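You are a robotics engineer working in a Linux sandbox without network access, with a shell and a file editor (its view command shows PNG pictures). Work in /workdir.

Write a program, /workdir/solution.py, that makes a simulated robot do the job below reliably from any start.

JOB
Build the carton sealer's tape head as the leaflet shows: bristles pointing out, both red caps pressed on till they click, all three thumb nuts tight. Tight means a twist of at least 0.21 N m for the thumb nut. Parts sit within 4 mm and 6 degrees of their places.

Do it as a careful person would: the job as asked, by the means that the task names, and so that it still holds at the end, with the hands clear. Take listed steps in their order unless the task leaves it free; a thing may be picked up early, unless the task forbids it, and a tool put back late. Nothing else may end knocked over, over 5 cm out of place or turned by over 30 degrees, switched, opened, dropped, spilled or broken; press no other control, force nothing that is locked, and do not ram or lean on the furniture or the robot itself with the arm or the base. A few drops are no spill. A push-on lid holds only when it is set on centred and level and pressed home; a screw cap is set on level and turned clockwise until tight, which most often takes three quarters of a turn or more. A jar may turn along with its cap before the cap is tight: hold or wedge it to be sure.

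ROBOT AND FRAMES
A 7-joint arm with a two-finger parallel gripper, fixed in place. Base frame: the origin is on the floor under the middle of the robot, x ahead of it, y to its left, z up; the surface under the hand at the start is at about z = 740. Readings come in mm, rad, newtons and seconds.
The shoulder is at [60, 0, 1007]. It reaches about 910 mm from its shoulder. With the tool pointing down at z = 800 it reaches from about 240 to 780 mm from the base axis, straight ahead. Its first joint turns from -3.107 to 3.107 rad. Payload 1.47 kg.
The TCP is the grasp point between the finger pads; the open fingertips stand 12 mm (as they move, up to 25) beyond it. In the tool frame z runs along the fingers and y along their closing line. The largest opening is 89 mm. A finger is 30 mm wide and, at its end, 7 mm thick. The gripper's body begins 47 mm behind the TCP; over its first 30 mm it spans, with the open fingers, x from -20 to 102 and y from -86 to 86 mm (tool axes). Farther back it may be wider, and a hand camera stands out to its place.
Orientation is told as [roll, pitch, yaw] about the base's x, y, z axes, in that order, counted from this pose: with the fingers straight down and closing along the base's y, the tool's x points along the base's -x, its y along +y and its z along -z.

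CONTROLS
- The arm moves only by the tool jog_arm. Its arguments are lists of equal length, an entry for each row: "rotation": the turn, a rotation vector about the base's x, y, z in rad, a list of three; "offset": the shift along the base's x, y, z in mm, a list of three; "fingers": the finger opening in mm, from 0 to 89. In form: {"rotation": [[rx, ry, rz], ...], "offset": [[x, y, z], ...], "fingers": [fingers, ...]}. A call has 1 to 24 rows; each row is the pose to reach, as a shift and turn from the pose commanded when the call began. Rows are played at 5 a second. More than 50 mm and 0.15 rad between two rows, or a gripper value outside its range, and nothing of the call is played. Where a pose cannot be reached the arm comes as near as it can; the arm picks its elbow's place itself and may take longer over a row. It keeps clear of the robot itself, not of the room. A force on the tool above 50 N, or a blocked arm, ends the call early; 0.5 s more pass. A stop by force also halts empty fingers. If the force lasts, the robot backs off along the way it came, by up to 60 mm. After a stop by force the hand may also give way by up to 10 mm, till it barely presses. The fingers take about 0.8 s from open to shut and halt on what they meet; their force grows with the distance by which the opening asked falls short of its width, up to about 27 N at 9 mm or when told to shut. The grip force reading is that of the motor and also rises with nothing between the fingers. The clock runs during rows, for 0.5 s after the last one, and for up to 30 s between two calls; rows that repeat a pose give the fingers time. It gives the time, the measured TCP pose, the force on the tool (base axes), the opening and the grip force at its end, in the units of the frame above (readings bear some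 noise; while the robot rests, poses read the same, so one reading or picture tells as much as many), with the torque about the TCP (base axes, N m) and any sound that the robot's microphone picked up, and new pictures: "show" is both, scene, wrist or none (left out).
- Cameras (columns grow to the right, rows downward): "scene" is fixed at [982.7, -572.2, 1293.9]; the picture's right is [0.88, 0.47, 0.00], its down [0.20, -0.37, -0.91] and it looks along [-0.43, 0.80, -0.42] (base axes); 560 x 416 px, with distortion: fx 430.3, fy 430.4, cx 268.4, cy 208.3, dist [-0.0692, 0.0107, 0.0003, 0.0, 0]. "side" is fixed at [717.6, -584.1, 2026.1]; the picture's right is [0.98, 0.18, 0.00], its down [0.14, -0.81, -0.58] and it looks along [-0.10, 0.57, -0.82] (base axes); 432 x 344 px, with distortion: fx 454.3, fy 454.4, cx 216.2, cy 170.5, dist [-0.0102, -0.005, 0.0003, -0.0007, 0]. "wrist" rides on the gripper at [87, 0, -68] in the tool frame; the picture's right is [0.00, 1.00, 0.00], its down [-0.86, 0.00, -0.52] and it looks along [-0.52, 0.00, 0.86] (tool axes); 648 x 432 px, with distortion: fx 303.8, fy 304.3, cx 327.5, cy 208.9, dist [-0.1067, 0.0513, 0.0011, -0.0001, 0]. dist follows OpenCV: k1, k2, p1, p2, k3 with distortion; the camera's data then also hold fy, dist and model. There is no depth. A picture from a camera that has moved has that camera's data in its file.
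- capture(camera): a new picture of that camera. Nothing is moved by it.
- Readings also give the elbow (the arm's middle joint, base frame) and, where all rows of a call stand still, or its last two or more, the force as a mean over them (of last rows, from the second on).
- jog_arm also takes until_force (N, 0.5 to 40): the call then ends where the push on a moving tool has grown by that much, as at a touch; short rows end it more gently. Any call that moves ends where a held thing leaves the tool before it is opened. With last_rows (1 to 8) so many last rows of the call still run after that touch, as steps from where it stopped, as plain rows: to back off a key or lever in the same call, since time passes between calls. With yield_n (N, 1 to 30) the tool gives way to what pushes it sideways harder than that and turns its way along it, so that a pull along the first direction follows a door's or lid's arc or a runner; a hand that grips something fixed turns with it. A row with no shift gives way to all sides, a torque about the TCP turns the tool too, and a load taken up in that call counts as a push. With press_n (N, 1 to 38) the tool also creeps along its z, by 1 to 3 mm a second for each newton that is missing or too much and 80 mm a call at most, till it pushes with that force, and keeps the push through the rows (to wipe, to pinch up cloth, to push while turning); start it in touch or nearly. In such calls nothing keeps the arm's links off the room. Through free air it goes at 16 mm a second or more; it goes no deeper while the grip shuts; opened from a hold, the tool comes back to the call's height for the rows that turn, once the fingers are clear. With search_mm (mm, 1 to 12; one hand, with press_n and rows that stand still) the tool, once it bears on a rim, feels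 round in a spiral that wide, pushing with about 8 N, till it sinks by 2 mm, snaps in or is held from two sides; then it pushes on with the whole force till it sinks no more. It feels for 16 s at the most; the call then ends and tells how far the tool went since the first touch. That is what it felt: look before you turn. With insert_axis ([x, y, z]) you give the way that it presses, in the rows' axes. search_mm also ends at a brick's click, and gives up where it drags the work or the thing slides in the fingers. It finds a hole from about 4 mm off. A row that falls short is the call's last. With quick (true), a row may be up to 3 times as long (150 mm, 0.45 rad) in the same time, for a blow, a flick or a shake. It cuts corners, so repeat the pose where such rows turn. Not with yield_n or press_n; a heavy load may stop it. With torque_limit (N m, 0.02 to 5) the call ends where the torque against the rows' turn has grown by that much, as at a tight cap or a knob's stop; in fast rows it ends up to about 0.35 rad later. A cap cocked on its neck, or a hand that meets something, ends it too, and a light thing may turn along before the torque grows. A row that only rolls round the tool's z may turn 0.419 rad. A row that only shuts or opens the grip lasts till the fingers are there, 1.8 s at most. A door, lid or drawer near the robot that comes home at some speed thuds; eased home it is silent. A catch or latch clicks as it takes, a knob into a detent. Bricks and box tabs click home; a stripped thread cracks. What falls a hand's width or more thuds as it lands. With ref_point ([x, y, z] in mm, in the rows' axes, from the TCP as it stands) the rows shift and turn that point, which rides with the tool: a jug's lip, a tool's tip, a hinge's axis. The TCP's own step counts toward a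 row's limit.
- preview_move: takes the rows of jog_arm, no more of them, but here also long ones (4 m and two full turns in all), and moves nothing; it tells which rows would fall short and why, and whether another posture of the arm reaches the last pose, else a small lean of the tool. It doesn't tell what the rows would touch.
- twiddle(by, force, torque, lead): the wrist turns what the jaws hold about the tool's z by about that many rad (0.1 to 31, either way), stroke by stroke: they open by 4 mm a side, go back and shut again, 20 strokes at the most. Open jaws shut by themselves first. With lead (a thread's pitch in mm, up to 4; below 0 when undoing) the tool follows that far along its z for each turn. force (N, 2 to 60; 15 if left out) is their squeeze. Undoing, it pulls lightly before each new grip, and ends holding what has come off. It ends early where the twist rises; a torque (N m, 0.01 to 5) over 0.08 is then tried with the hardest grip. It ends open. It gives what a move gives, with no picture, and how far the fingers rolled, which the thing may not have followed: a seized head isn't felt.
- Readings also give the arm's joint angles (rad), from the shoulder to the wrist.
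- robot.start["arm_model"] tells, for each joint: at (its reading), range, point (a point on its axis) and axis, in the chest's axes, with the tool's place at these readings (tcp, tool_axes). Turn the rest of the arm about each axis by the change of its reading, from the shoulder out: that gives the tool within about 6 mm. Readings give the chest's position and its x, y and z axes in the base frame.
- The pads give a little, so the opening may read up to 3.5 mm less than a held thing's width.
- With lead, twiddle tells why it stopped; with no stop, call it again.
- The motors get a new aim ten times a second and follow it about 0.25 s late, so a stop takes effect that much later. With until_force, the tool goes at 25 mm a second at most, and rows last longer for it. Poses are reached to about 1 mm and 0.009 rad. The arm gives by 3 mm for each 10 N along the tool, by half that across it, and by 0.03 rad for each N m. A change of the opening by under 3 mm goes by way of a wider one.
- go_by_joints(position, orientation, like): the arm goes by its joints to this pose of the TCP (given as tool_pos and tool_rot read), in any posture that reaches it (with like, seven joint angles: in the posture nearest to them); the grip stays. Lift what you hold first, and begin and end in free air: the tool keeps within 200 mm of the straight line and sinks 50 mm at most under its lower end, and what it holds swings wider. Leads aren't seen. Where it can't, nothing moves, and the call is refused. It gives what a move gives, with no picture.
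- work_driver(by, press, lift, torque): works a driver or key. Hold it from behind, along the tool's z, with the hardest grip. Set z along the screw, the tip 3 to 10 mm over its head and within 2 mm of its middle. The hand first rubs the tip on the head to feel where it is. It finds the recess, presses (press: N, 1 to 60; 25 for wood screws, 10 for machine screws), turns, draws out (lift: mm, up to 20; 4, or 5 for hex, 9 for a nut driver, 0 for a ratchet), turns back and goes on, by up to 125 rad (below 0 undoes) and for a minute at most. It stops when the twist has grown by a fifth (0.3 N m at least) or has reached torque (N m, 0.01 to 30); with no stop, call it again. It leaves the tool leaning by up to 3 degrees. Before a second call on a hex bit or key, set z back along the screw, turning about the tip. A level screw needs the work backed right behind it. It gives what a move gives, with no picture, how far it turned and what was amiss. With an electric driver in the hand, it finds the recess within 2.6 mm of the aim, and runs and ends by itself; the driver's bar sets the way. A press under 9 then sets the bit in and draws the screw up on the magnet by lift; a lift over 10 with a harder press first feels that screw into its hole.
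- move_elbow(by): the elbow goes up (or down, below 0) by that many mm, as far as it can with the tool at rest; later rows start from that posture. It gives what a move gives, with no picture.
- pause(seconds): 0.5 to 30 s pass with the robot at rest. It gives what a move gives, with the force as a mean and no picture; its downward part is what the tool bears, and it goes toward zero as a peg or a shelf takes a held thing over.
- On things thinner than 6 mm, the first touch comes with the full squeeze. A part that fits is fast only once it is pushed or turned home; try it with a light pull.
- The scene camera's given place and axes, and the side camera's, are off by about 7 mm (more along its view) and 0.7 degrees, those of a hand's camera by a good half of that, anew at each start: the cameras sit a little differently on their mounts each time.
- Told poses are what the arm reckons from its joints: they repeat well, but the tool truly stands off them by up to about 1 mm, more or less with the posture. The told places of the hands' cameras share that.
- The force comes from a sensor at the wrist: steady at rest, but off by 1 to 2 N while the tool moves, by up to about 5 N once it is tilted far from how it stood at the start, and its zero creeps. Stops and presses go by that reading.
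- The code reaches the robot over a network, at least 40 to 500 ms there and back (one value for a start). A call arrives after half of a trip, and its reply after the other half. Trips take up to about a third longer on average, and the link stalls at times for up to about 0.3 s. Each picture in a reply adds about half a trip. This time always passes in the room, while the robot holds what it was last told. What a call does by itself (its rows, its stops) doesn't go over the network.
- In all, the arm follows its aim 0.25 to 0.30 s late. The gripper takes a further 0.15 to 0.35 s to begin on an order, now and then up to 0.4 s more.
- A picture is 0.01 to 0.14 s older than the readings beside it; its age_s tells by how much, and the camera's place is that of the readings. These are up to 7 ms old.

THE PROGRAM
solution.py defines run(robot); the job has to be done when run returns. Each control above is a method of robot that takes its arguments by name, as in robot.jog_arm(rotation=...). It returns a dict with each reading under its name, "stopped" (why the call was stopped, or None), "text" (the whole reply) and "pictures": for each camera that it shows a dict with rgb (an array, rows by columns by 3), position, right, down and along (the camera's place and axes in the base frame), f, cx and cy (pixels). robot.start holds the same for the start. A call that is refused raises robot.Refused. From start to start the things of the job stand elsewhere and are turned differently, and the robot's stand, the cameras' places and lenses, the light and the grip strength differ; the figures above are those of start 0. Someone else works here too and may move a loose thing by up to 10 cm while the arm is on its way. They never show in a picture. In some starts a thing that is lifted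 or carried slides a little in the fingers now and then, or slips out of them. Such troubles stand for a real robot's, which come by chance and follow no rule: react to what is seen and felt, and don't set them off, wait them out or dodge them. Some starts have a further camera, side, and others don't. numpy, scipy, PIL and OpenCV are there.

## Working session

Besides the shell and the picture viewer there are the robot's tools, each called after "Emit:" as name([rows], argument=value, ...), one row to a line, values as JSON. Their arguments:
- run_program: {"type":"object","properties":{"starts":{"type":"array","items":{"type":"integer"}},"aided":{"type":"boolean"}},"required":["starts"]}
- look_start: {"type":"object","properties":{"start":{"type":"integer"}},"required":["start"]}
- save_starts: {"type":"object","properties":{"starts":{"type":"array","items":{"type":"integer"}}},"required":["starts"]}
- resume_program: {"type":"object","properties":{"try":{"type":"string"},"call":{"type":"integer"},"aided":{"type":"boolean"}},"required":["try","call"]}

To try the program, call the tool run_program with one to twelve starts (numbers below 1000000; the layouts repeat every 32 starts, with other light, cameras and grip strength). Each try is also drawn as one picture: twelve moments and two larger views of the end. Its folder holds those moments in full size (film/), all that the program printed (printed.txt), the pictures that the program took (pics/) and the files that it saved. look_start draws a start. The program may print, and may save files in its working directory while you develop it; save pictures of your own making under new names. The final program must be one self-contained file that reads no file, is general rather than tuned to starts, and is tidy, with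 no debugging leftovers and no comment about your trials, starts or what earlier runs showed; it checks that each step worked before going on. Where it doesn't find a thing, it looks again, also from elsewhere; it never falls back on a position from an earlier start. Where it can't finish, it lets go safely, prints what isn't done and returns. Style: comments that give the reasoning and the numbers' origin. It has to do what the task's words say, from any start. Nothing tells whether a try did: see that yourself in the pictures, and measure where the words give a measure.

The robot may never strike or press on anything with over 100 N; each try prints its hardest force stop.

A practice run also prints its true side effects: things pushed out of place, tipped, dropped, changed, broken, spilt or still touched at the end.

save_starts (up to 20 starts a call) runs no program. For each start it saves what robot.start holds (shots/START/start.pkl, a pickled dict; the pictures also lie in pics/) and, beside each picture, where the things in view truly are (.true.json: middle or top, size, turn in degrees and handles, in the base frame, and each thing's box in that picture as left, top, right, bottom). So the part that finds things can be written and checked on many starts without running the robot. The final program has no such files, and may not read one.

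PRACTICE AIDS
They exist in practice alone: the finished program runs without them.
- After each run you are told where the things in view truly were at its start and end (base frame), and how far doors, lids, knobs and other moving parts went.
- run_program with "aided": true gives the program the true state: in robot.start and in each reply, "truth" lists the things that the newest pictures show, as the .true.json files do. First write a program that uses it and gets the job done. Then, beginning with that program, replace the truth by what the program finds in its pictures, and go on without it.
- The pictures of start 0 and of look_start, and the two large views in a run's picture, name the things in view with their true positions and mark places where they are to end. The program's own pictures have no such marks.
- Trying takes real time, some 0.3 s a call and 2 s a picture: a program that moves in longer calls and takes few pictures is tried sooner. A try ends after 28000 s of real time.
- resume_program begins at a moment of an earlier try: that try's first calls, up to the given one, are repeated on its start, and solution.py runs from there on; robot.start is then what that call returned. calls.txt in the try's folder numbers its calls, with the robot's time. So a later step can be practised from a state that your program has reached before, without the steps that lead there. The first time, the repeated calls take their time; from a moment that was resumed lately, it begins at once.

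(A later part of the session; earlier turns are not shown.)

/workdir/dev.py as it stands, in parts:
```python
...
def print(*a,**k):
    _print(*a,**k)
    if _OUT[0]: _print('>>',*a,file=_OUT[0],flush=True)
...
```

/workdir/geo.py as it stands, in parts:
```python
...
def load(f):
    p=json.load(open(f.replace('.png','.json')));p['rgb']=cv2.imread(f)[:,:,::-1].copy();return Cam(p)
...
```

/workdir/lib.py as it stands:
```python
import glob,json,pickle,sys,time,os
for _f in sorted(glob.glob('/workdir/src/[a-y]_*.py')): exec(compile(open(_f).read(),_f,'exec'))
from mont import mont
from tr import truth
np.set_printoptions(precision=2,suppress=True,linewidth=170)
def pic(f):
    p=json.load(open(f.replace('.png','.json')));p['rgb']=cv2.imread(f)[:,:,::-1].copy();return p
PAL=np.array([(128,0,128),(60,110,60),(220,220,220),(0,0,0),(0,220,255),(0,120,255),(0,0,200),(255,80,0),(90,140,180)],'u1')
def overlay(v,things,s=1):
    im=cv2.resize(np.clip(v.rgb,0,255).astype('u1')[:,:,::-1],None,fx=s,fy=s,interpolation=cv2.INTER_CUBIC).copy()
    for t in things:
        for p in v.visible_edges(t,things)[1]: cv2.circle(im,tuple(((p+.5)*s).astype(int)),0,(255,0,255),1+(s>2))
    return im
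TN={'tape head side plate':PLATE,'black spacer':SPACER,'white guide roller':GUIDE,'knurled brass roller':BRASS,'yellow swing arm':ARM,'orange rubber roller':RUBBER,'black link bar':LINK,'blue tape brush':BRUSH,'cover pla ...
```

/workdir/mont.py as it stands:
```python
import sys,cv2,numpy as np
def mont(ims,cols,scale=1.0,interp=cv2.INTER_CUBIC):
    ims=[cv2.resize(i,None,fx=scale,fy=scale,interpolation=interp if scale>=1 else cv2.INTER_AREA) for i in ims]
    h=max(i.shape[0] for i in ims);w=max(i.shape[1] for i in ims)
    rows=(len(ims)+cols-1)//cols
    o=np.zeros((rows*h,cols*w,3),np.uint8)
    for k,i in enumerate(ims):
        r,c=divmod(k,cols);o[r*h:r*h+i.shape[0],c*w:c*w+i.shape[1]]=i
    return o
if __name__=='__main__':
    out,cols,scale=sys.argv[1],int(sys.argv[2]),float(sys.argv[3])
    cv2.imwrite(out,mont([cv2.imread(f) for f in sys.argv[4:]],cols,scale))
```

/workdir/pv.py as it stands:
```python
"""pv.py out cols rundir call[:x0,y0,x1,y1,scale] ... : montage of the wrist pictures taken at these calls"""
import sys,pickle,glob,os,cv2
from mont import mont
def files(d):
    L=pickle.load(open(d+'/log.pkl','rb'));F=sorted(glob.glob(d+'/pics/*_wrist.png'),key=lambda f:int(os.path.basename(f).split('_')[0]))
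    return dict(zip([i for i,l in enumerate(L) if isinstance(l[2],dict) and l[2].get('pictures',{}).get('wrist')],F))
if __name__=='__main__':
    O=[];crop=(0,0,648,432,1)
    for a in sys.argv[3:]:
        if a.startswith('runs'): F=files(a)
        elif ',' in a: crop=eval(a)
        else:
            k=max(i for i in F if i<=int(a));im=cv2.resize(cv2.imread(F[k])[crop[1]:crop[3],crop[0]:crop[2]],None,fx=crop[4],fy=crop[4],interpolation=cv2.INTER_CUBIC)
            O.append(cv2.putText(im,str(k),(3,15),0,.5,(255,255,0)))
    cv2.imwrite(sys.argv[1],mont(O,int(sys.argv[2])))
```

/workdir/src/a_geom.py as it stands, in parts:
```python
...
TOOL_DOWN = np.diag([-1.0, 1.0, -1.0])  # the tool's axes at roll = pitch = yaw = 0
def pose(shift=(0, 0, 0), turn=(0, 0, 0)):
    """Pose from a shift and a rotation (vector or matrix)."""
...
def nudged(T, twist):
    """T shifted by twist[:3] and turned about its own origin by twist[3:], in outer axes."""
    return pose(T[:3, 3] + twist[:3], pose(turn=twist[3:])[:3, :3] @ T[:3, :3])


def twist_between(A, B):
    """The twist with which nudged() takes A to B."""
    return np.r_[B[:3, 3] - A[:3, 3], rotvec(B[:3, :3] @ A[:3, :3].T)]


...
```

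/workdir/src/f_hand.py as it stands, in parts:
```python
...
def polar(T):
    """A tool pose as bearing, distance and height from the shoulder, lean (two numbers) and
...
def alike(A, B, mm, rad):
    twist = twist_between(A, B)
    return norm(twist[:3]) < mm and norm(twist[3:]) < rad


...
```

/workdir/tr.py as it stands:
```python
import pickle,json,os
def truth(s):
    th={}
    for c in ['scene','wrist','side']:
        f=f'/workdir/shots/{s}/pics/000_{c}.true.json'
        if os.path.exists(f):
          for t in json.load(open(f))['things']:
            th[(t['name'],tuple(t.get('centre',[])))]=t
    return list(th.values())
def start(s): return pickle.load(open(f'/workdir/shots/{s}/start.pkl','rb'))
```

```bash
cd /workdir; cp -r src runs/011_src; grep -H EXP runs/011_*/log.txt | cut -c10-150; grep -H twiddle runs/011_*/log.txt | awk '{s=$1; sub(/.*start/,"",s); sub(/\/.*/,"",s); a[s]=a[s]" "$9($10?"!":"")} END{for(k in a) print k,a[k]}'; cat > short.py <<'EOF'
"""short.py rundir... : calls that fell short"""
import sys,pickle,numpy as np
from lib import *
for d in sys.argv[1:]:
    L=pickle.load(open(d+'/log.pkl','rb'))
    told=lambda r:pose(r["tool_pos"], Rotation.from_euler("xyz", r["tool_rot"]).as_matrix() @ TOOL_DOWN)
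    prev=L[0][2]
    for i,(n,k,r) in enumerate(L):
        if isinstance(r,str): print(d,i,n,r);continue
        if n=='jog_arm' and not r['stopped']:
            aim=nudged(told(prev),np.r_[k['offset'][-1],k['rotation'][-1]])
            if not alike(aim,told(r),5,.03): print(d[-7:],i,polar(told(prev)),polar(aim),twist_between(aim,told(r)),'\n    ',prev['joint angles'],r['joint angles'],[l[:150] for l in r['text'].split('\n') if 'short' in l or 'limit' in l])
        if 'tool_pos' in r: prev=r
EOF
python3 short.py runs/011_start*; python3 -c "
import pickle
L=pickle.load(open('/workdir/runs/011_start0/log.pkl','rb'));print(L[0][2]['arm_model'])"; sed -n '/class Kin/,/^[a-z]/p' base0.py
```

```text
start1/log.txt:325 EXP -0.01 [0.32, 0.34, 0.3, 0.29, 0.25, 0.24, 0.21, 0.13, 0.14, 0.11] 27.50 0.65
start12/log.txt:292 EXP 0.00 [0.25, 0.25, 0.25, 0.22, 0.18, 0.18, 0.13, 0.12, 0.08, 0.08] 23.00 1.08
start13/log.txt:355 EXP 0.00 [0.37, 0.34, 0.29, 0.29, 0.26, 0.25, 0.22, 0.18, 0.15, 0.09] 27.90 0.38
start14/log.txt:296 EXP -0.03 [0.35, 0.43, 0.37, 0.34, 0.32, 0.29, 0.28, 0.18, 0.21, 0.13] 27.80 1.63
start16/log.txt:307 EXP 0.01 [0.28, 0.4, 0.39, 0.34, 0.29, 0.28, 0.24, 0.24, 0.21, 0.16] 28.20 2.14
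start19/log.txt:285 EXP 0.00 [0.32, 0.3, 0.29, 0.22, 0.22, 0.2, 0.19, 0.18, 0.1, 0.11] 25.10 0.33
start23/log.txt:300 EXP 0.01 [0.33, 0.33, 0.28, 0.27, 0.23, 0.19, 0.2, 0.15, 0.13, 0.08] 27.80 -0.06
start30/log.txt:316 EXP 0.02 [0.3, 0.25, 0.24, 0.2, 0.22, 0.16, 0.14, 0.06, 0.08, 0.01] 27.50 0.62
start5/log.txt:326 EXP 0.00 [0.35, 0.26, 0.27, 0.23, 0.22, 0.19, 0.15, 0.12, 0.1, 0.04] 25.50 1.92
1  18.68 15.88 3.19! 17.80 15.71 4.42! 18.68 15.71 3.61!
5  19.20 15.71 4.59! 18.33 15.71 4.07! 19.02 15.71 4.10!
12  17.80 15.71 6.75! 18.50 15.71 4.07! 19.02 15.71 3.63!
13  19.02 15.71 3.19! 18.50 15.71 4.03! 19.02 15.71 3.18!
14  19.72 15.71 2.32! 18.85 15.71 15.71 15.71 15.71 6.28! 19.20 15.71 15.71 15.71 15.71 15.53 15.71 15.71
16  19.55 15.71 2.67! 18.68 15.71 3.60! 18.50 15.71 4.05!
19  19.02 15.71 3.18! 18.68 15.71 3.61! 18.68 15.53 4.05!
23  12.85 15.18 9.72! 19.37 15.71 2.29! 10.65 14.89 12.79!
30  19.20 15.71 3.18! 17.80 15.71 4.49! 19.20 15.71 3.18!
_start0 89 [ -0.03 393.83 930.2    0.    -0.39   0.  ] [  0.23 295.54 930.24   0.    -0.67   0.  ] [ 27.11 -14.37  -0.04  -0.02   0.06  -0.06] 
     [-2.306, 0.668, 2.265, 2.669, -0.845, 0.689, 0.609] [-2.522, 1.084, 2.477, 3.058, -1.038, 0.613, 0.654] ["out of reach, approached as far as the arm can: row 4 (row 4: the arm would meet the robot's body; short by 17.0 mm and 0.052 rad)"]
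_start0 93 [ -0.17 299.62 930.3    0.    -0.29  -0.  ] [  0.17 201.01 930.9    0.    -0.59   0.  ] [ 55.34 -36.04  -0.6   -0.01   0.15  -0.18] 
     [-2.573, 1.054, 2.431, 2.854, -0.803, 1.033, 0.609] [-2.587, 1.477, 2.543, 3.077, -0.827, 1.161, 0.581] ["out of reach, approached as far as the arm can: row 3 (row 3: the arm would meet the robot's body; short by 21.0 mm and 0.07 rad)"]
_start0 97 [ -0.35 300.1  930.     0.01  -0.16  -0.  ] [ -0.02 201.03 930.43   0.    -0.45   0.  ] [ 23.39 -19.3   -0.13  -0.     0.07  -0.09] 
     [-2.491, 1.101, 2.281, 2.726, -0.86, 1.262, 0.709] [-2.601, 1.655, 2.573, 3.087, -0.794, 1.384, 0.616] ["out of reach, approached as far as the arm can: row 4 (row 4: the arm would meet the robot's body; short by 18.0 mm and 0.07 rad)"]
start14 307 [  0.65 583.31 899.8   -0.     0.    -0.52] [  0.65 583.31 899.8   -0.     0.    -0.52] [-2.1   4.8  -0.2   0.    0.    0.01] 
     [-1.585, -0.923, 1.824, 1.592, 0.909, 1.358, -0.002] [-1.585, -0.923, 1.829, 1.585, 0.909, 1.36, -0.002] []
start14 358 [  0.44 509.45 898.4   -0.     0.01   2.92] [  0.44 509.45 928.4   -0.     0.01   1.72] [  0.3    0.3  -17.8   -0.     0.     0.68] 
     [-1.511, -1.04, 1.545, 1.902, 1.051, 1.431, 2.681] [-1.688, -1.686, 1.1, 1.847, 1.539, 2.053, 3.065] ['out of reach, approached as far as the arm can: row 6 (row 6: joint 7 at its end (1 is at the shoulder); short by 4.0 mm and 0.14 rad)']
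start14 360 [  0.44 510.25 961.2   -0.01   0.01   2.4 ] [  0.23 480.38 930.6   -0.    -0.39   0.  ] [ -6.77 110.14  29.4   -0.52   0.03   2.57] 
     [-1.744, -1.607, 1.018, 1.758, 1.484, 2.122, 3.061] [-1.801, -1.684, 0.942, 1.758, 1.566, 2.215, 3.058] ['out of reach, approached as far as the arm can: row 2 (row 2: joint 7 at its end (1 is at the shoulder); short by 8.0 mm and 0.175 rad)']
start14 362 [   0.44  510.26 1010.7    -0.01    0.01    2.4 ] [  0.23 480.24 930.7    0.01  -0.38  -0.  ] [ -7.48 111.45  77.7   -0.51   0.03   2.58] 
     [-1.871, -1.604, 0.855, 1.642, 1.532, 2.29, 3.061] [-1.866, -1.609, 0.857, 1.648, 1.534, 2.288, 3.065] ['out of reach, approached as far as the arm can: row 1 (row 1: joint 7 at its end (1 is at the shoulder); short by 3.0 mm and 0.052 rad)']
start14 363 [   0.44  510.05 1008.4    -0.01    0.01    2.4 ] [   0.45  510.7  1058.39   -0.01    0.01    2.4 ] [ -1.28  -0.32 -34.69   0.     0.01   0.01] 
     [-1.866, -1.609, 0.857, 1.648, 1.534, 2.288, 3.065] [-1.899, -1.587, 0.824, 1.602, 1.539, 2.33, 3.06] ['out of reach, approached as far as the arm can: row 2 (row 2: joint 7 at its end (1 is at the shoulder); short by 10.0 mm and 0.0 rad)']
start14 364 [   0.45  509.41 1023.7    -0.01    0.02    2.4 ] [  0.23 479.41 930.    -0.    -0.39  -0.  ] [ -7.09 110.42  93.7   -0.5    0.04   2.58] 
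     [-1.899, -1.587, 0.824, 1.602, 1.539, 2.33, 3.06] [-1.899, -1.587, 0.824, 1.602, 1.539, 2.33, 3.06] ['out of reach, approached as far as the arm can: row 1 (row 1: joint 7 at its end (1 is at the shoulder); short by 3.0 mm and 0.052 rad)']
start14 365 [   0.45  509.5  1023.7    -0.      0.02    2.41] [   0.45  510.48 1073.69   -0.      0.02    2.41] [ -1.2   -0.1  -36.19  -0.01   0.     0.01] 
     [-1.899, -1.587, 0.824, 1.602, 1.539, 2.33, 3.06] [-1.899, -1.538, 0.831, 1.56, 1.504, 2.323, 3.06] ['out of reach, approached as far as the arm can: row 2 (row 2: joint 7 at its end (1 is at the shoulder); short by 11.0 mm and 0.017 rad)']
start14 366 [   0.45  509.36 1037.5    -0.01    0.03    2.41] [  0.23 479.36 930.     0.    -0.39  -0.  ] [ -7.61 109.91 105.4   -0.51   0.05   2.58] 
     [-1.899, -1.538, 0.831, 1.56, 1.504, 2.323, 3.06] [-1.969, -1.618, 0.733, 1.566, 1.604, 2.417, 3.063] ['out of reach, approached as far as the arm can: row 1 (row 1: joint 7 at its end (1 is at the shoulder); short by 3.0 mm and 0.052 rad)']
start14 367 [   0.45  508.87 1035.4    -0.01    0.02    2.4 ] [   0.45  510.12 1085.38   -0.01    0.02    2.4 ] [ -1.45  -0.   -42.08  -0.     0.01   0.01] 
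     [-1.969, -1.618, 0.733, 1.566, 1.604, 2.417, 3.063] [-1.932, -1.553, 0.785, 1.538, 1.534, 2.368, 3.058] ['out of reach, approached as far as the arm can: row 2 (row 2: joint 7 at its end (1 is at the shoulder); short by 18.0 mm and 0.0 rad)']
start14 368 [   0.45  508.81 1043.3    -0.01    0.03    2.41] [  0.23 478.81 930.    -0.    -0.39  -0.  ] [ -7.4  110.29 113.2   -0.5    0.05   2.59] 
     [-1.932, -1.553, 0.785, 1.538, 1.534, 2.368, 3.058] [-1.932, -1.555, 0.785, 1.539, 1.534, 2.368, 3.058] ['out of reach, approached as far as the arm can: row 1 (row 1: joint 7 at its end (1 is at the shoulder); short by 3.0 mm and 0.052 rad)']
start14 369 [   0.45  508.85 1043.2    -0.01    0.03    2.41] [   0.45  510.41 1093.17   -0.01    0.03    2.41] [ -2.1   -1.39 -35.07  -0.     0.     0.01] 
     [-1.932, -1.555, 0.785, 1.539, 1.534, 2.368, 3.058] [-2.03, -1.587, 0.665, 1.494, 1.639, 2.485, 3.058] ['out of reach, approached as far as the arm can: row 2 (row 2: joint 7 at its end (1 is at the shoulder); short by 11.0 mm and 0.0 rad)']
start14 370 [   0.45  507.91 1058.1    -0.01    0.03    2.42] [   0.45  507.91 1108.1    -0.01    0.03    2.42] [  0.2  -0.2 -40.3   0.    0.    0. ] 
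     [-2.03, -1.587, 0.665, 1.494, 1.639, 2.485, 3.058] [-2.037, -1.557, 0.665, 1.461, 1.63, 2.489, 3.063] ['out of reach, approached as far as the arm can: row 2 (row 2: joint 7 at its end (1 is at the shoulder); short by 29.0 mm and 0.0 rad)']
start26 49 [ -0.34 458.76 858.1    0.    -0.    -2.39] [ -0.93 613.87 860.69  -0.     0.    -0.79] [28.32 53.51 16.91 -0.   -0.   -0.16] 
     [-2.152, -0.649, 1.693, 2.189, 0.782, 1.023, 1.824] [-3.06, -1.243, 1.578, 1.562, 1.246, 1.564, 0.401] ['out of reach, approached as far as the arm can: row 11 (row 11: joint 1 at its end (1 is at the shoulder); short by 43.0 mm and 0.105 rad)']
start26 50 [ -0.84 590.22 877.6    0.    -0.    -1.04] [ -0.84 590.   927.6    0.    -0.    -1.04] [  1.76   1.04 -33.2    0.    -0.    -0.  ] 
     [-3.06, -1.243, 1.578, 1.562, 1.246, 1.564, 0.401] [-3.061, -1.157, 1.621, 1.546, 1.159, 1.532, 0.431] ['out of reach, approached as far as the arm can: row 2 (row 2: joint 1 at its end (1 is at the shoulder); short by 9.0 mm and 0.0 rad)']
start26 57 [ -0.65 561.39 929.6   -0.    -0.39  -0.01] [ -0.93 614.32 860.72  -0.     0.    -0.79] [22.76 32.89 16.08 -0.07 -0.05  0.24] 
     [-2.48, -1.03, 1.494, 2.047, 1.33, 1.11, -0.791] [-3.063, -1.243, 1.583, 1.606, 1.297, 1.482, -0.045] ['out of reach, approached as far as the arm can: row 8 (row 8: joint 1 at its end (1 is at the shoulder); short by 12.0 mm and 0.07 rad)']
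start26 65 [ -0.69 568.65 930.    -0.    -0.39  -0.  ] [ -0.93 614.25 860.45   0.     0.    -0.79] [21.37 30.6  16.65 -0.08 -0.06  0.25] 
     [-2.557, -1.178, 1.436, 2.012, 1.435, 1.244, -0.806] [-3.063, -1.232, 1.592, 1.613, 1.295, 1.466, -0.056] ['out of reach, approached as far as the arm can: row 8 (row 8: joint 1 at its end (1 is at the shoulder); short by 14.0 mm and 0.087 rad)']
start26 116 [ -0.44 300.35 930.5   -0.    -0.31  -0.01] [ -0.11 200.84 930.73  -0.    -0.6   -0.  ] [ 24.15 -23.41   0.87   0.01   0.08  -0.09] 
     [-0.812, -0.899, 0.398, 2.906, 0.454, 0.82, -0.328] [0.6, -2.009, -0.653, 3.157, -1.014, 1.621, 0.723] ['out of reach, approached as far as the arm can: row 4 (row 4: joint 2, 4 at its end (1 is at the shoulder); short by 21.0 mm and 0.07 rad)']
start26 215 [ -1.14 369.75 929.3    0.    -0.38   0.  ] [ -0.87 269.7  930.38  -0.    -0.67  -0.  ] [ 1.85 -7.86  1.72  0.02  0.01 -0.02] 
     [-0.833, -0.576, -0.344, 2.787, -0.353, 0.541, 0.255] [-0.012, -2.016, -0.925, 3.163, -1.408, 1.557, 0.782] ['out of reach, approached as far as the arm can: row 5 (row 5: joint 2, 4 at its end (1 is at the shoulder); short by 8.0 mm and 0.035 rad)']
start26 222 [ -0.91 320.49 930.2    0.    -0.39   0.  ] [ -0.59 221.13 930.73  -0.    -0.67  -0.  ] [ 10.9  -36.46   0.07   0.05   0.07  -0.1 ] 
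     [0.297, -1.55, -0.965, 2.815, -1.295, 1.497, 0.916] [0.155, -2.019, -0.785, 3.163, -1.21, 1.6, 0.764] ['out of reach, approached as far as the arm can: row 4 (row 4: joint 2, 4 at its end (1 is at the shoulder); short by 25.0 mm and 0.087 rad)']
start26 255 [ -1.09 368.85 930.1   -0.01  -0.39  -0.01] [ -0.82 269.58 930.47  -0.    -0.67  -0.  ] [ 1.63 -8.34  2.03  0.01  0.01 -0.01] 
     [-0.773, -0.583, -0.353, 2.789, -0.377, 0.545, 0.281] [0.024, -2.028, -0.934, 3.164, -1.412, 1.559, 0.768] ['out of reach, approached as far as the arm can: row 5 (row 5: joint 2, 4 at its end (1 is at the shoulder); short by 8.0 mm and 0.017 rad)']
{'at': [1.32383, -0.31067, -0.01361, 2.04029, -0.00401, 1.41215, -1.83015], 'range': [[-3.05433, 3.05433], [-2.02458, 2.05949], [-3.05433, 3.05433], [-0.05236, 3.15905], [-3.05433, 3.05433], [-1.65806, 3.10669], [-3.05433, 3.05433]], 'point': [[60.0, 0.0, 0.0], [60.0, 0.0, 0.0], [38.1, -86.9, 279.0], [51.0, -38.6, 295.0], [141.2, 300.1, 317.4], [141.2, 300.1, 317.4], [160.6, 373.5, 220.4]], 'axis': [[0.0, 0.0, 1.0], [-0.9697, 0.2445, 0.0], [-0.0748, -0.2965, 0.9521], [-0.9664, 0.257, 0.0042], [0.2531, 0.9544, -0.1581], [-0.9666, 0.2564, 0.0002], [-0.0003, -0.0001, -1.0]], 'slides': [False, False, False, False, False, False, False], 'tcp': [160.6, 373.5, 70.6], 'tool_axes': [[-1.0, -0.0001, 0.0003], [-0.0001, 1.0, -0.0001], [-0.0003, -0.0001, -1.0]]}
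class Kin:
    def __init__(s,st):
        m=st['arm_model']; c=np.array(st['chest position'])
        s.at=np.array(m['at']); s.rng=np.array(m['range']); s.pt=np.array(m['point'])+c
        s.ax=np.array(m['axis']); s.ax/=np.linalg.norm(s.ax,axis=1)[:,None]
        s.tcp=np.array(m['tcp'])+c; s.R=Rot.from_matrix(np.array(m['tool_axes']).T).as_matrix()
    def fk(s,q):
        R=np.eye(3);t=np.zeros(3);P=[];A=[]
        Rs=Rot.from_rotvec(s.ax*(q-s.at)[:,None]).as_matrix()
        for i in range(7):
            P.append(R@s.pt[i]+t);A.append(R@s.ax[i])
            t=t+R@(s.pt[i]-Rs[i]@s.pt[i]);R=R@Rs[i]
        return R@s.tcp+t,R@s.R,np.array(P),np.array(A)
    def ik(s,p,R,q):
        q=np.array(q,float)
        for _ in range(60):
            x,Rc,P,A=s.fk(q)
            e=np.r_[(p-x)/300,Rot.from_matrix(R@Rc.T).as_rotvec()]
            if abs(e).max()<1e-5: break
            J=np.r_[np.cross(A,x-P).T/300,A.T];J[:,2]=0
            d=J.T@np.linalg.solve(J@J.T+1e-4*np.eye(6),e)
            q+=d*min(1,.4/abs(d).max())
        return q
```

```bash
cd /workdir; sed -i "s#glob.glob('/workdir/src/\[a-y\]_\*.py')#glob.glob('/workdir/'+os.environ.get('SRC','src')+'/[a-y]_*.py')#" lib.py; cat > lg.sh <<'EOF'
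#!/bin/bash
# lg.sh run from to [exclude-regex]
awk -v a=$2 -v b=$3 '{ if ($1+0>0) n=$1+0; if (n>=a && n<=b) print }' /workdir/runs/$1/log.txt | grep -v -E "${4:-   arm|zzzz}" | cut -c1-150
EOF
chmod +x lg.sh; grep -H TROUBLE runs/011_start{0,4,13,14,30,5}/log.txt | cut -c10-34 | tr '\n' ' '; echo; echo S0; ./lg.sh 011_start0 72 88; echo S4; ./lg.sh 011_start4 74 80; echo S14; ./lg.sh 011_start14 298 357; python3 - <<'EOF'
import pickle,numpy as np
for s in (26,0,5,16):
    L=pickle.load(open(f'/workdir/runs/011_start{s}/log.pkl','rb'))
    print(s,np.round(L[0][2]['joint angles'],1),' '.join(f"{r['joint angles'][2]:.1f}" for n,k,r in L[:200] if n=='capture'))
EOF
```

```text
start0/log.txt: 81 TROUBL start0/log.txt: 89 TROUBL start0/log.txt: 93 TROUBL start0/log.txt: 97 TROUBL start4/log.txt: 77 TROUBL start13/log.txt:137 TROUB start13/log.txt:146 TROUB start13/log.txt:247 TROUB start14/log.txt:306 TROUB start14/log.txt:334 TROUB start14/log.txt:358 TROUB start14/log.txt:360 TROUB start14/log.txt:362 TROUB start14/log.txt:364 TROUB start14/log.txt:366 TROUB start14/log.txt:368 TROUB start30/log.txt:268 TROUB start5/log.txt: 50 TROUBL start5/log.txt: 65 TROUBL 
S0
 73   plate 0.95 [0.3 0.1 -0.3 0 -1 -0]
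 73 seated True 1.00 [0.3 0.2 0.4 2 2 2]
 73 == tape brush 169
 75 close look True [-0.6 -0.3 -0.0 0 0 15]
 75 plan True [-0.0 506.5 803.0 0 -0 -1135] [0.7 639.8 811.6 -2 0 -111] 61.80 30.00 11.42
 77 shut 44.10 43.80 26.20 [-0.1 -0.2 -0.1]
 78 gripped 0.75 [-0.4 0.4 -0.3 3 6 -4]
 81   held 0.50 [0.0 0.0 0.2 -0 -5 -3]
 81   SLID 0.79 [-34.0 0.0 -14.8 3 -766 -1]
 81   plate 0.88 [-0.3 -0.2 0.0 0 0 3]
 81 TROUBLE [0.7 639.1 862.6 2 -4 -109] 187.30
>> tape brush: it has slid too far in the fingers
 84 set down [1.8 0.1 4.7 -0 -1 1] stopped in row 6: the force on the tool 
S4
 75   plate 0.91 [0.0 0.2 -0.1 -0 -1 -0]
 75 seated True 0.96 [0.4 -0.0 0.0 1 -1 -5]
 75 == tape brush 177
 77   gone: tape brush [316.0 -640.0 770.0] 0.01
 77   found: []
 77 close look False [0 0 0 0 0 0]
 77 TROUBLE [-1.2 694.4 862.9 -0 2 2038] 183.00
>> tape brush: none is in sight
>> lf.find_head(views)
    ~~~~~~~~~~~~~~^^^^^^^
  File "solution.py", line 1507, in find_head
    if search.settle(Thing(PLATE, self.plate.T)) < FOUND:
       ~~~~~~~~~~~~~^^^^^^^^^^^^^^^^^^^^^^^^^^^^
  File "solution.py", line 712, in settle
    return 0.5 * (fit(thing, views, self.known, resting_doubt(thing, leaning), reaches=reaches) + self.likeness(thing))
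                  ~~~^^^^^^^^^^^^^^^^^^^^^^^^^^^^^^^^^^^^^^^^^^^^^^^^^^^^^^^^^^^^^^^^^^^^^^^^^^
  File "solution.py", line 532, in fit
    J, offsets, found = (np.concatenate(rows) for rows in zip(*[edge_equations(v, thing, others, reach) for v in views]))
    ^^^^^^^^^^^^^^^^^
ValueError: not enough values to unpack (expected 3, got 0)

>> calls 85 time 194.2 cpu 73
S14
299   plate 1.00 [0.1 -0.5 0.1 -0 1 -0]
299 seated True 0.92 [-0.1 0.3 0.2 -1 1 0]
299 == thumb nut 924
301 close look True [0.1 -0.6 -0.0 0 -0 -0]
301 plan True [1.0 693.7 770.8 0 -0 -524] [0.4 507.8 845.7 0 -0 -524] 47.20 30.00 4.38
303 shut 28.90 29.20 27.90 [-0.2 0.4 0.7]
304 gripped 0.99 [-0.4 -0.4 0.2 0 2 0]
306 SOUND heard thud
306 TROUBLE [0.7 583.3 899.8 -1 3 -523] 947.70
>> thumb nut: stopped in row 12: the held thing left the tool; the commanded pose is now the measured one
314   found: [('thumb n', 489, 544, 742, 0.89)]
316 close look True [-0.3 0.2 -0.0 -0 0 -0]
316 plan True [0.9 693.0 765.8 0 -0 -262] [0.4 507.8 845.7 0 -0 -262] 47.20 25.80 4.37
318 shut 29.60 29.20 28.60 [-0.5 0.3 1.0]
319 gripped 0.88 [-0.0 0.3 -0.0 1 -0 -0]
322   held 0.89 [-0.0 -0.0 0.1 0 1 0]
322   plate 0.66 [1.3 0.4 -0.0 0 0 -3]
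322  error [1.3 0.7 -16.3 4 -1 6]
324   held 0.89 [-0.1 -0.1 0.1 -0 1 0]
324  error [0.3 -0.0 -0.2 -5 2 -2]
325 entry True -5.00 [-0.5 0.5 0.2]
326 down 9.55 [-0.7 0.4 0.7] stopped in row 4: the force on the tool 
327 twiddle [-0.9 0.7 9.4 -15 2 -4] 18.85 
328 twiddle [-1.3 0.2 10.2 -10 1 -22] 15.71 
329 twiddle [-1.5 0.0 9.9 -1 3 -29] 15.71 
330 twiddle [-0.2 0.7 10.2 -5 -8 -31] 15.71 
331 twiddle [-0.6 0.9 10.7 -12 -6 -32] 15.71 
332 twiddle [-0.7 1.7 8.3 -11 -2 -33] 6.28 the grip shut on nothing
334 seated False 0.86 [0.3 0.0 -2.1 -1 -2 -0]
334 TROUBLE [0.4 508.1 904.9 -12 2 -300] 1353.20
>> thumb nut: it has not come tight
343 close look True [-0.0 0.3 -0.0 -0 -0 -0]
343 plan True [0.4 509.9 843.5 0 -0 0] [0.4 509.4 845.6 0 -0 0] 47.20 4.03 4.43
345 shut 29.60 29.20 28.40 [-0.4 0.2 1.2]
346 gripped 0.53 [0.3 -0.0 -0.3 1 -2 0]
347 down -1.50 [-0.2 0.4 0.9] 
348 twiddle [-0.9 0.8 -2.3 -12 -2 -92] 19.20 
349 twiddle [-0.5 0.2 -2.7 -6 8 -101] 15.71 
350 twiddle [-0.8 0.7 -2.4 6 -1 -100] 15.71 
351 twiddle [-0.7 1.0 -1.9 2 -7 -115] 15.71 
352 twiddle [-0.4 1.1 -2.0 -6 -12 -121] 15.71 
353 twiddle [-1.1 1.2 -1.8 -14 -2 47] 15.53 
354 twiddle [-1.0 1.7 -0.7 -19 10 47] 15.71 
355 twiddle [-0.5 0.8 1.8 -8 11 40] 15.71 
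357   plate 0.99 [-1.5 -0.1 -0.2 -0 -0 0]
357 seated True 0.40 [0.3 0.0 -0.7 -1 -1 -0]Traceback (most recent call last):
  File "<stdin>", line 4, in <module>
  File "<stdin>", line 4, in <genexpr>
KeyError: 'joint angles'
```

```bash
cd /workdir; python3 pv.py v/a.png 4 '200,150,460,400,1.3' runs/011_start0 78 81 runs/011_start14 304 319 316 324 334 357 ; python3 pv.py v/b.png 3 '0,0,648,432,0.7' runs/011_start14 310 312 314 runs/011_start4 77 80 84; python3 -c "
import cv2,numpy as np
a=cv2.imread('v/a.png');b=cv2.imread('v/b.png');w=max(a.shape[1],b.shape[1])
cv2.imwrite('v/a.png',np.vstack([np.pad(x,((0,0),(0,w-x.shape[1]),(0,0))) for x in (a,b)]))"; python3 - <<'EOF'
import pickle,numpy as np
for s in (26,0,5,16):
    L=pickle.load(open(f'/workdir/runs/011_start{s}/log.pkl','rb'))
    print(s,np.round(L[0][2]['joint angles'],1),' '.join(f"{L[i-1][2]['joint angles'][2]:.1f}" for i,(n,k,r) in enumerate(L[:200]) if n=='capture'))
EOF
```

```text
26 [ 1.5 -0.8 -1.1  2.2 -0.7  1.4 -2.5] -0.0 0.2 0.6 0.8 1.1 0.7 0.5 0.3 0.1 -0.2 0.3 0.5 0.6 0.5 0.6 1.6 1.6 1.6 1.6 1.7 1.5 1.3 1.5 1.4 1.3 1.4 1.5 1.3 1.4 -0.0 0.2 0.5 0.8 1.0 0.7 0.5 0.3 0.0 -0.2 -0.1 -0.1 0.5 0.5 0.6 0.5 0.4 -1.0 -0.5 -0.9 -1.3 -1.6 -2.0 -2.0 -1.9 -2.1 -2.1 -1.6 -1.7 -1.6 -1.9 -1.9 -1.7 -1.7 -1.7 -1.4 -1.0 -1.4 -1.2 -0.9 -1.1 -1.0 -0.9 -1.1 -0.0 0.2 0.5 0.8
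0 [ 1.3 -0.3 -0.   2.  -0.   1.4 -1.8] -0.0 0.2 0.6 0.8 1.1 0.7 0.5 0.3 0.0 -0.2 0.5 0.9 1.2 1.1 1.0 1.1 1.0 1.0 1.1 0.9 0.8 0.8 0.8 1.1 1.4 0.8 0.7 0.7 0.8 0.7 1.0 2.3 2.4 2.3 2.2 2.7 2.4
5 [ 1.  -0.3 -0.4  2.  -0.1  1.5 -2.5] -0.0 0.2 0.6 0.8 1.1 0.7 0.5 0.3 0.1 -0.2 0.5 0.8 1.2 0.9 0.9 1.0 1.0 1.0 0.7 0.7 0.8 0.7 1.0 0.7 0.6 0.8 0.6 1.1 1.0 0.6 0.7 0.7 0.7 0.7 0.7 0.7 0.7 0.7 0.9 0.8 0.8 0.7 0.7 0.7 -0.8 -0.7 0.9 0.9 0.8 1.3 1.2 1.3 1.2 1.2 1.2 1.0 1.2 1.1 1.2 1.0 0.9 1.0 0.9 1.0 1.4 1.1 1.1 1.1 1.1 2.2
16 [ 0.9 -0.4  0.   2.3  0.   1.3 -2.2] -0.0 0.2 0.6 0.8 1.1 0.7 0.5 0.3 0.1 -0.2 0.5 0.8 1.2 1.6 1.1 1.0 1.0 1.0 1.3 1.0 0.9 0.9 0.8 1.0 1.2 0.8 0.8 0.8 1.5 1.4 1.0 1.0 1.0 0.9 0.9 0.9 0.9 0.9 1.1 1.1 1.1 1.1 1.0 1.1 1.1 1.1 1.1 1.0 0.8 0.8 0.9 0.9 0.9 0.9 0.9 0.9 0.8 0.8 0.6 0.6 0.6 0.9 0.8 0.0 1.0 0.8 1.0 0.9
```

View /workdir/v/a.png

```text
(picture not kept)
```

```bash
cd /workdir; ls runs | tail -14 | tr '\n' ' '; diff -rq src runs/011_src
echo S13; ./lg.sh 011_start13 135 160 "   arm|  plate|  held|error"; ./lg.sh 011_start13 232 262 "   arm|  plate"; echo S30; ./lg.sh 011_start30 250 296 "   arm"; echo S26; ./lg.sh 011_start26 108 113;  ./lg.sh 011_start26 150 180 "   arm|  plate|  held|error"; grep -H SLID runs/011_*/log.txt | cut -c10-100
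```

```text
010_start5 011_src 011_start0 011_start1 011_start12 011_start13 011_start14 011_start16 011_start19 011_start23 011_start26 011_start30 011_start4 011_start5 S13
137 seated True 0.88 [-0.0 -0.1 0.3 0 0 0]
137 == red cap 313
137 TROUBLE [0.9 506.9 883.0 -0 5 526] 312.80
>> red cap: none is in sight
144   found: [('red cap', 331, 378, 748, 0.92)]
146 close look False [0 0 0 0 0 0]
146 TROUBLE [0.9 464.8 827.3 -2 3 -262] 326.00
>> red cap: none is in sight
153   found: [('red cap', 331, 378, 748, 0.95)]
155 close look True [0.1 0.2 -0.0 -0 -0 -0]
155 plan True [0.9 465.8 767.6 0 -0 -262] [0.5 508.0 834.5 0 -0 -262] 35.80 7.37 2.37
158 shut 17.70 17.80 28.20 [0.2 0 0]
159 gripped 0.00 [0 0 0 0 0 0]
233 shut 17.70 17.70 28.40 [0.2 0 0]
234 gripped 0.88 [-0.1 0.3 -0.2 -4 4 -0]
237   held 0.93 [-0.1 0.1 0.0 -1 -1 -0]
237  error [-0.3 0.5 -16.1 -0 0 6]
239   held 0.95 [-0.1 0.1 0.0 -1 -1 -0]
239  error [0.6 0.5 -0.2 -0 -0 -2]
240 entry True -5.00 [0 0.4 -0.2]
241 down 67.71 [-0.2 0.1 0.6] stopped in row 5: the force on the tool 
244 seated False 0.36 [1.0 0.5 -0.2 -2 -7 -0]
246 seated False 0.44 [-0.1 0.6 -0.2 -4 1 0]
247 TROUBLE [0.9 613.8 989.2 9 -3 1058] 554.80
>> black spacer: it is not on its seat
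256   gone: thumb nut [656.0 274.0 747.0] 0.34
256   found: [('thumb n', 656, 274, 747, 0.67)]
256 close look True [0.2 -1.0 0.0 0 0 0]
256 plan True [0.9 613.3 876.2 0 -0 262] [0.9 614.4 811.7 0 -0 1047] 35.70 22.85 8.13
258 shut 17.90 17.70 28.00 [0.3 0.1 0.1]
259 gripped 0.74 [-0.3 0.6 0.4 11 -5 -0]
262   held 0.79 [0.1 0.0 -0.1 -0 2 0]
262  error [0.0 0.8 -15.8 2 3 2]
S30
252 shut 22.00 21.60 27.10 [0.6 -0.1 0.6]
253 gripped 0.99 [-0.1 0.1 0.1 0 0 -0]
256   held 0.99 [0.2 0.0 -0.0 1 -1 -0]
256   plate 1.00 [0.4 0.3 -0.0 0 0 -1]
256  error [44.8 -7.9 -15.9 5 1 -9]
258   held 0.99 [0.0 -0.0 -0.0 0 0 -0]
258  error [-0.6 -0.7 0.4 1 2 7]
260   held 0.99 [0.0 -0.0 -0.0 0 0 0]
260  error [-0.3 -0.5 -0.1 -6 0 -1]
261 entry True -5.00 [0.6 -0.4 -1.8]
262 down 4.73 [0.4 -0.4 -1.7] stopped in row 9: the force on the tool 
265   plate 0.88 [-0.5 -0.3 0.0 0 -1 3]
265 seated False 0.98 [0.4 -0.8 4.1 1 -1 -2]
267   plate 0.93 [0.3 -0.0 0.1 -0 -1 -4]
267 seated False 0.96 [-0.0 -1.1 4.1 0 2 1]
268 TROUBLE [-0.1 570.8 960.0 -96 16 759] 618.00
>> cover plate: it is not on its seat
277 close look True [0.1 0.2 -0.5 -1 1 0]
277 plan True [-0.1 570.9 849.7 -1 4 1571] [-0.1 570.6 846.2 -0 1 1568] 39.60 10.19 7.63
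279 shut 21.70 21.60 27.80 [0.7 -0.3 0.4]
280 gripped 0.99 [0.7 -0.0 0.3 1 -3 -0]
283   held 0.99 [0.0 0.0 -0.0 -1 -0 -0]
283   plate 1.00 [-0.2 0.1 -0.0 0 1 -0]
283  error [44.3 -8.1 -15.4 1 4 -2]
285   held 0.98 [0.0 0.0 -0.0 -0 -0 0]
285  error [-0.3 -0.4 -0.0 1 5 -2]
286 entry True -5.00 [0.2 -0.3 -2.2]
287 down 2.26 [-0.6 -0.9 2.8] 
290   plate 0.90 [0.2 0.5 -0.1 0 1 1]
290 seated True 0.99 [-0.0 -0.7 -0.4 -1 2 -0]
290 == thumb nut 662
292 close look True [-0.3 0.3 -0.0 -0 -0 -0]
292 plan True [-0.2 402.8 770.8 0 -0 262] [0.1 586.5 844.8 0 -0 262] 47.20 11.61 4.37
294 shut 28.70 29.20 27.80 [0 -0.2 0.2]
295 gripped 0.96 [0.6 -0.4 -0.0 -1 -0 -0]
S26
110   plate 0.96 [-0.1 0.1 0.4 -1 0 0]
110 seated True 0.92 [0.4 0.2 -0.0 -4 -4 -7]
110 == link bar 220
112   gone: link bar [355.0 -100.0 759.0] 0.41
112   found: []
112 close look False [0 0 0 0 0 0]
112 TROUBLE [-0.1 297.1 840.8 -1 0 1692] 222.90
>> link bar: none is in sight
150 down 0.71 [-1.7 -0.8 4.2] 
153 seated True 0.95 [0.6 0.5 0.7 5 -5 -4]
153 == orange roller 292
155 close look True [0.1 -0.1 -0.0 0 0 0]
155 plan True [0.2 614.0 789.8 0 -0 524] [-0.5 517.9 805.9 0 -0 524] 54 15.18 11.35
157 shut 36.00 36 27.90 [0.2 -0.5 0.2]
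158 gripped 0.88 [-0.3 -0.1 -0.1 -3 5 0]
164 entry True -5.00 [-0.2 -0.2 -0.2]
165 down 0.76 [-1.3 -0.4 4.3] 
168 seated True 0.95 [1.1 -0.4 1.3 0 2 0]
168 == orange roller 334
168 TROUBLE [-0.5 518.2 855.4 2 -4 518] 334.30
>> orange roller: the fingers cannot get at it
175 TROUBLE [-0.3 487.8 930.0 -4 -383 -6] 372.20
>> orange roller: the fingers cannot get at it
start0/log.txt: 81   SLID 0.79 [-34.0 0.0 -14.8 3 -766 -1]
start1/log.txt: 85   SLID 0.74 [0.0 0.0 0.1 -0 3 -1]
start1/log.txt:292   SLID 1.01 [-1.4 0.2 1.3 -3 -56 3]
start13/log.txt:205   SLID 0.98 [0.3 0.0 4.8 5 5 -0]
start13/log.txt:307   SLID 1.00 [-9.4 0.7 5.6 -19 -233 -6]
start14/log.txt: 82   SLID 0.72 [0.1 0.0 0.1 0 0 1]
start14/log.txt: 84   SLID 0.74 [-0.0 -0.0 0.0 0 0 1]
start16/log.txt: 82   SLID 0.75 [-0.0 -0.0 0.1 1 2 0]
start16/log.txt:124   SLID 0.97 [-0.2 0.3 8.9 -6 -1 -0]
start19/log.txt: 84   SLID 1.01 [1.2 0.1 1.5 -2 54 -8]
start19/log.txt:221   SLID 0.96 [-1.8 0.2 2.6 -3 -20 -1]
start4/log.txt: 51   SLID 0.92 [0.6 -0.1 0.3 -2 19 27]
start5/log.txt:144   SLID 0.97 [-0.9 0.1 1.8 5 -23 1]
start5/log.txt:251   SLID 0.98 [-0.4 -0.2 2.9 3 1 0]
start5/log.txt:281   SLID 0.99 [-11.4 0.2 4.2 -9 -240 -15]
```

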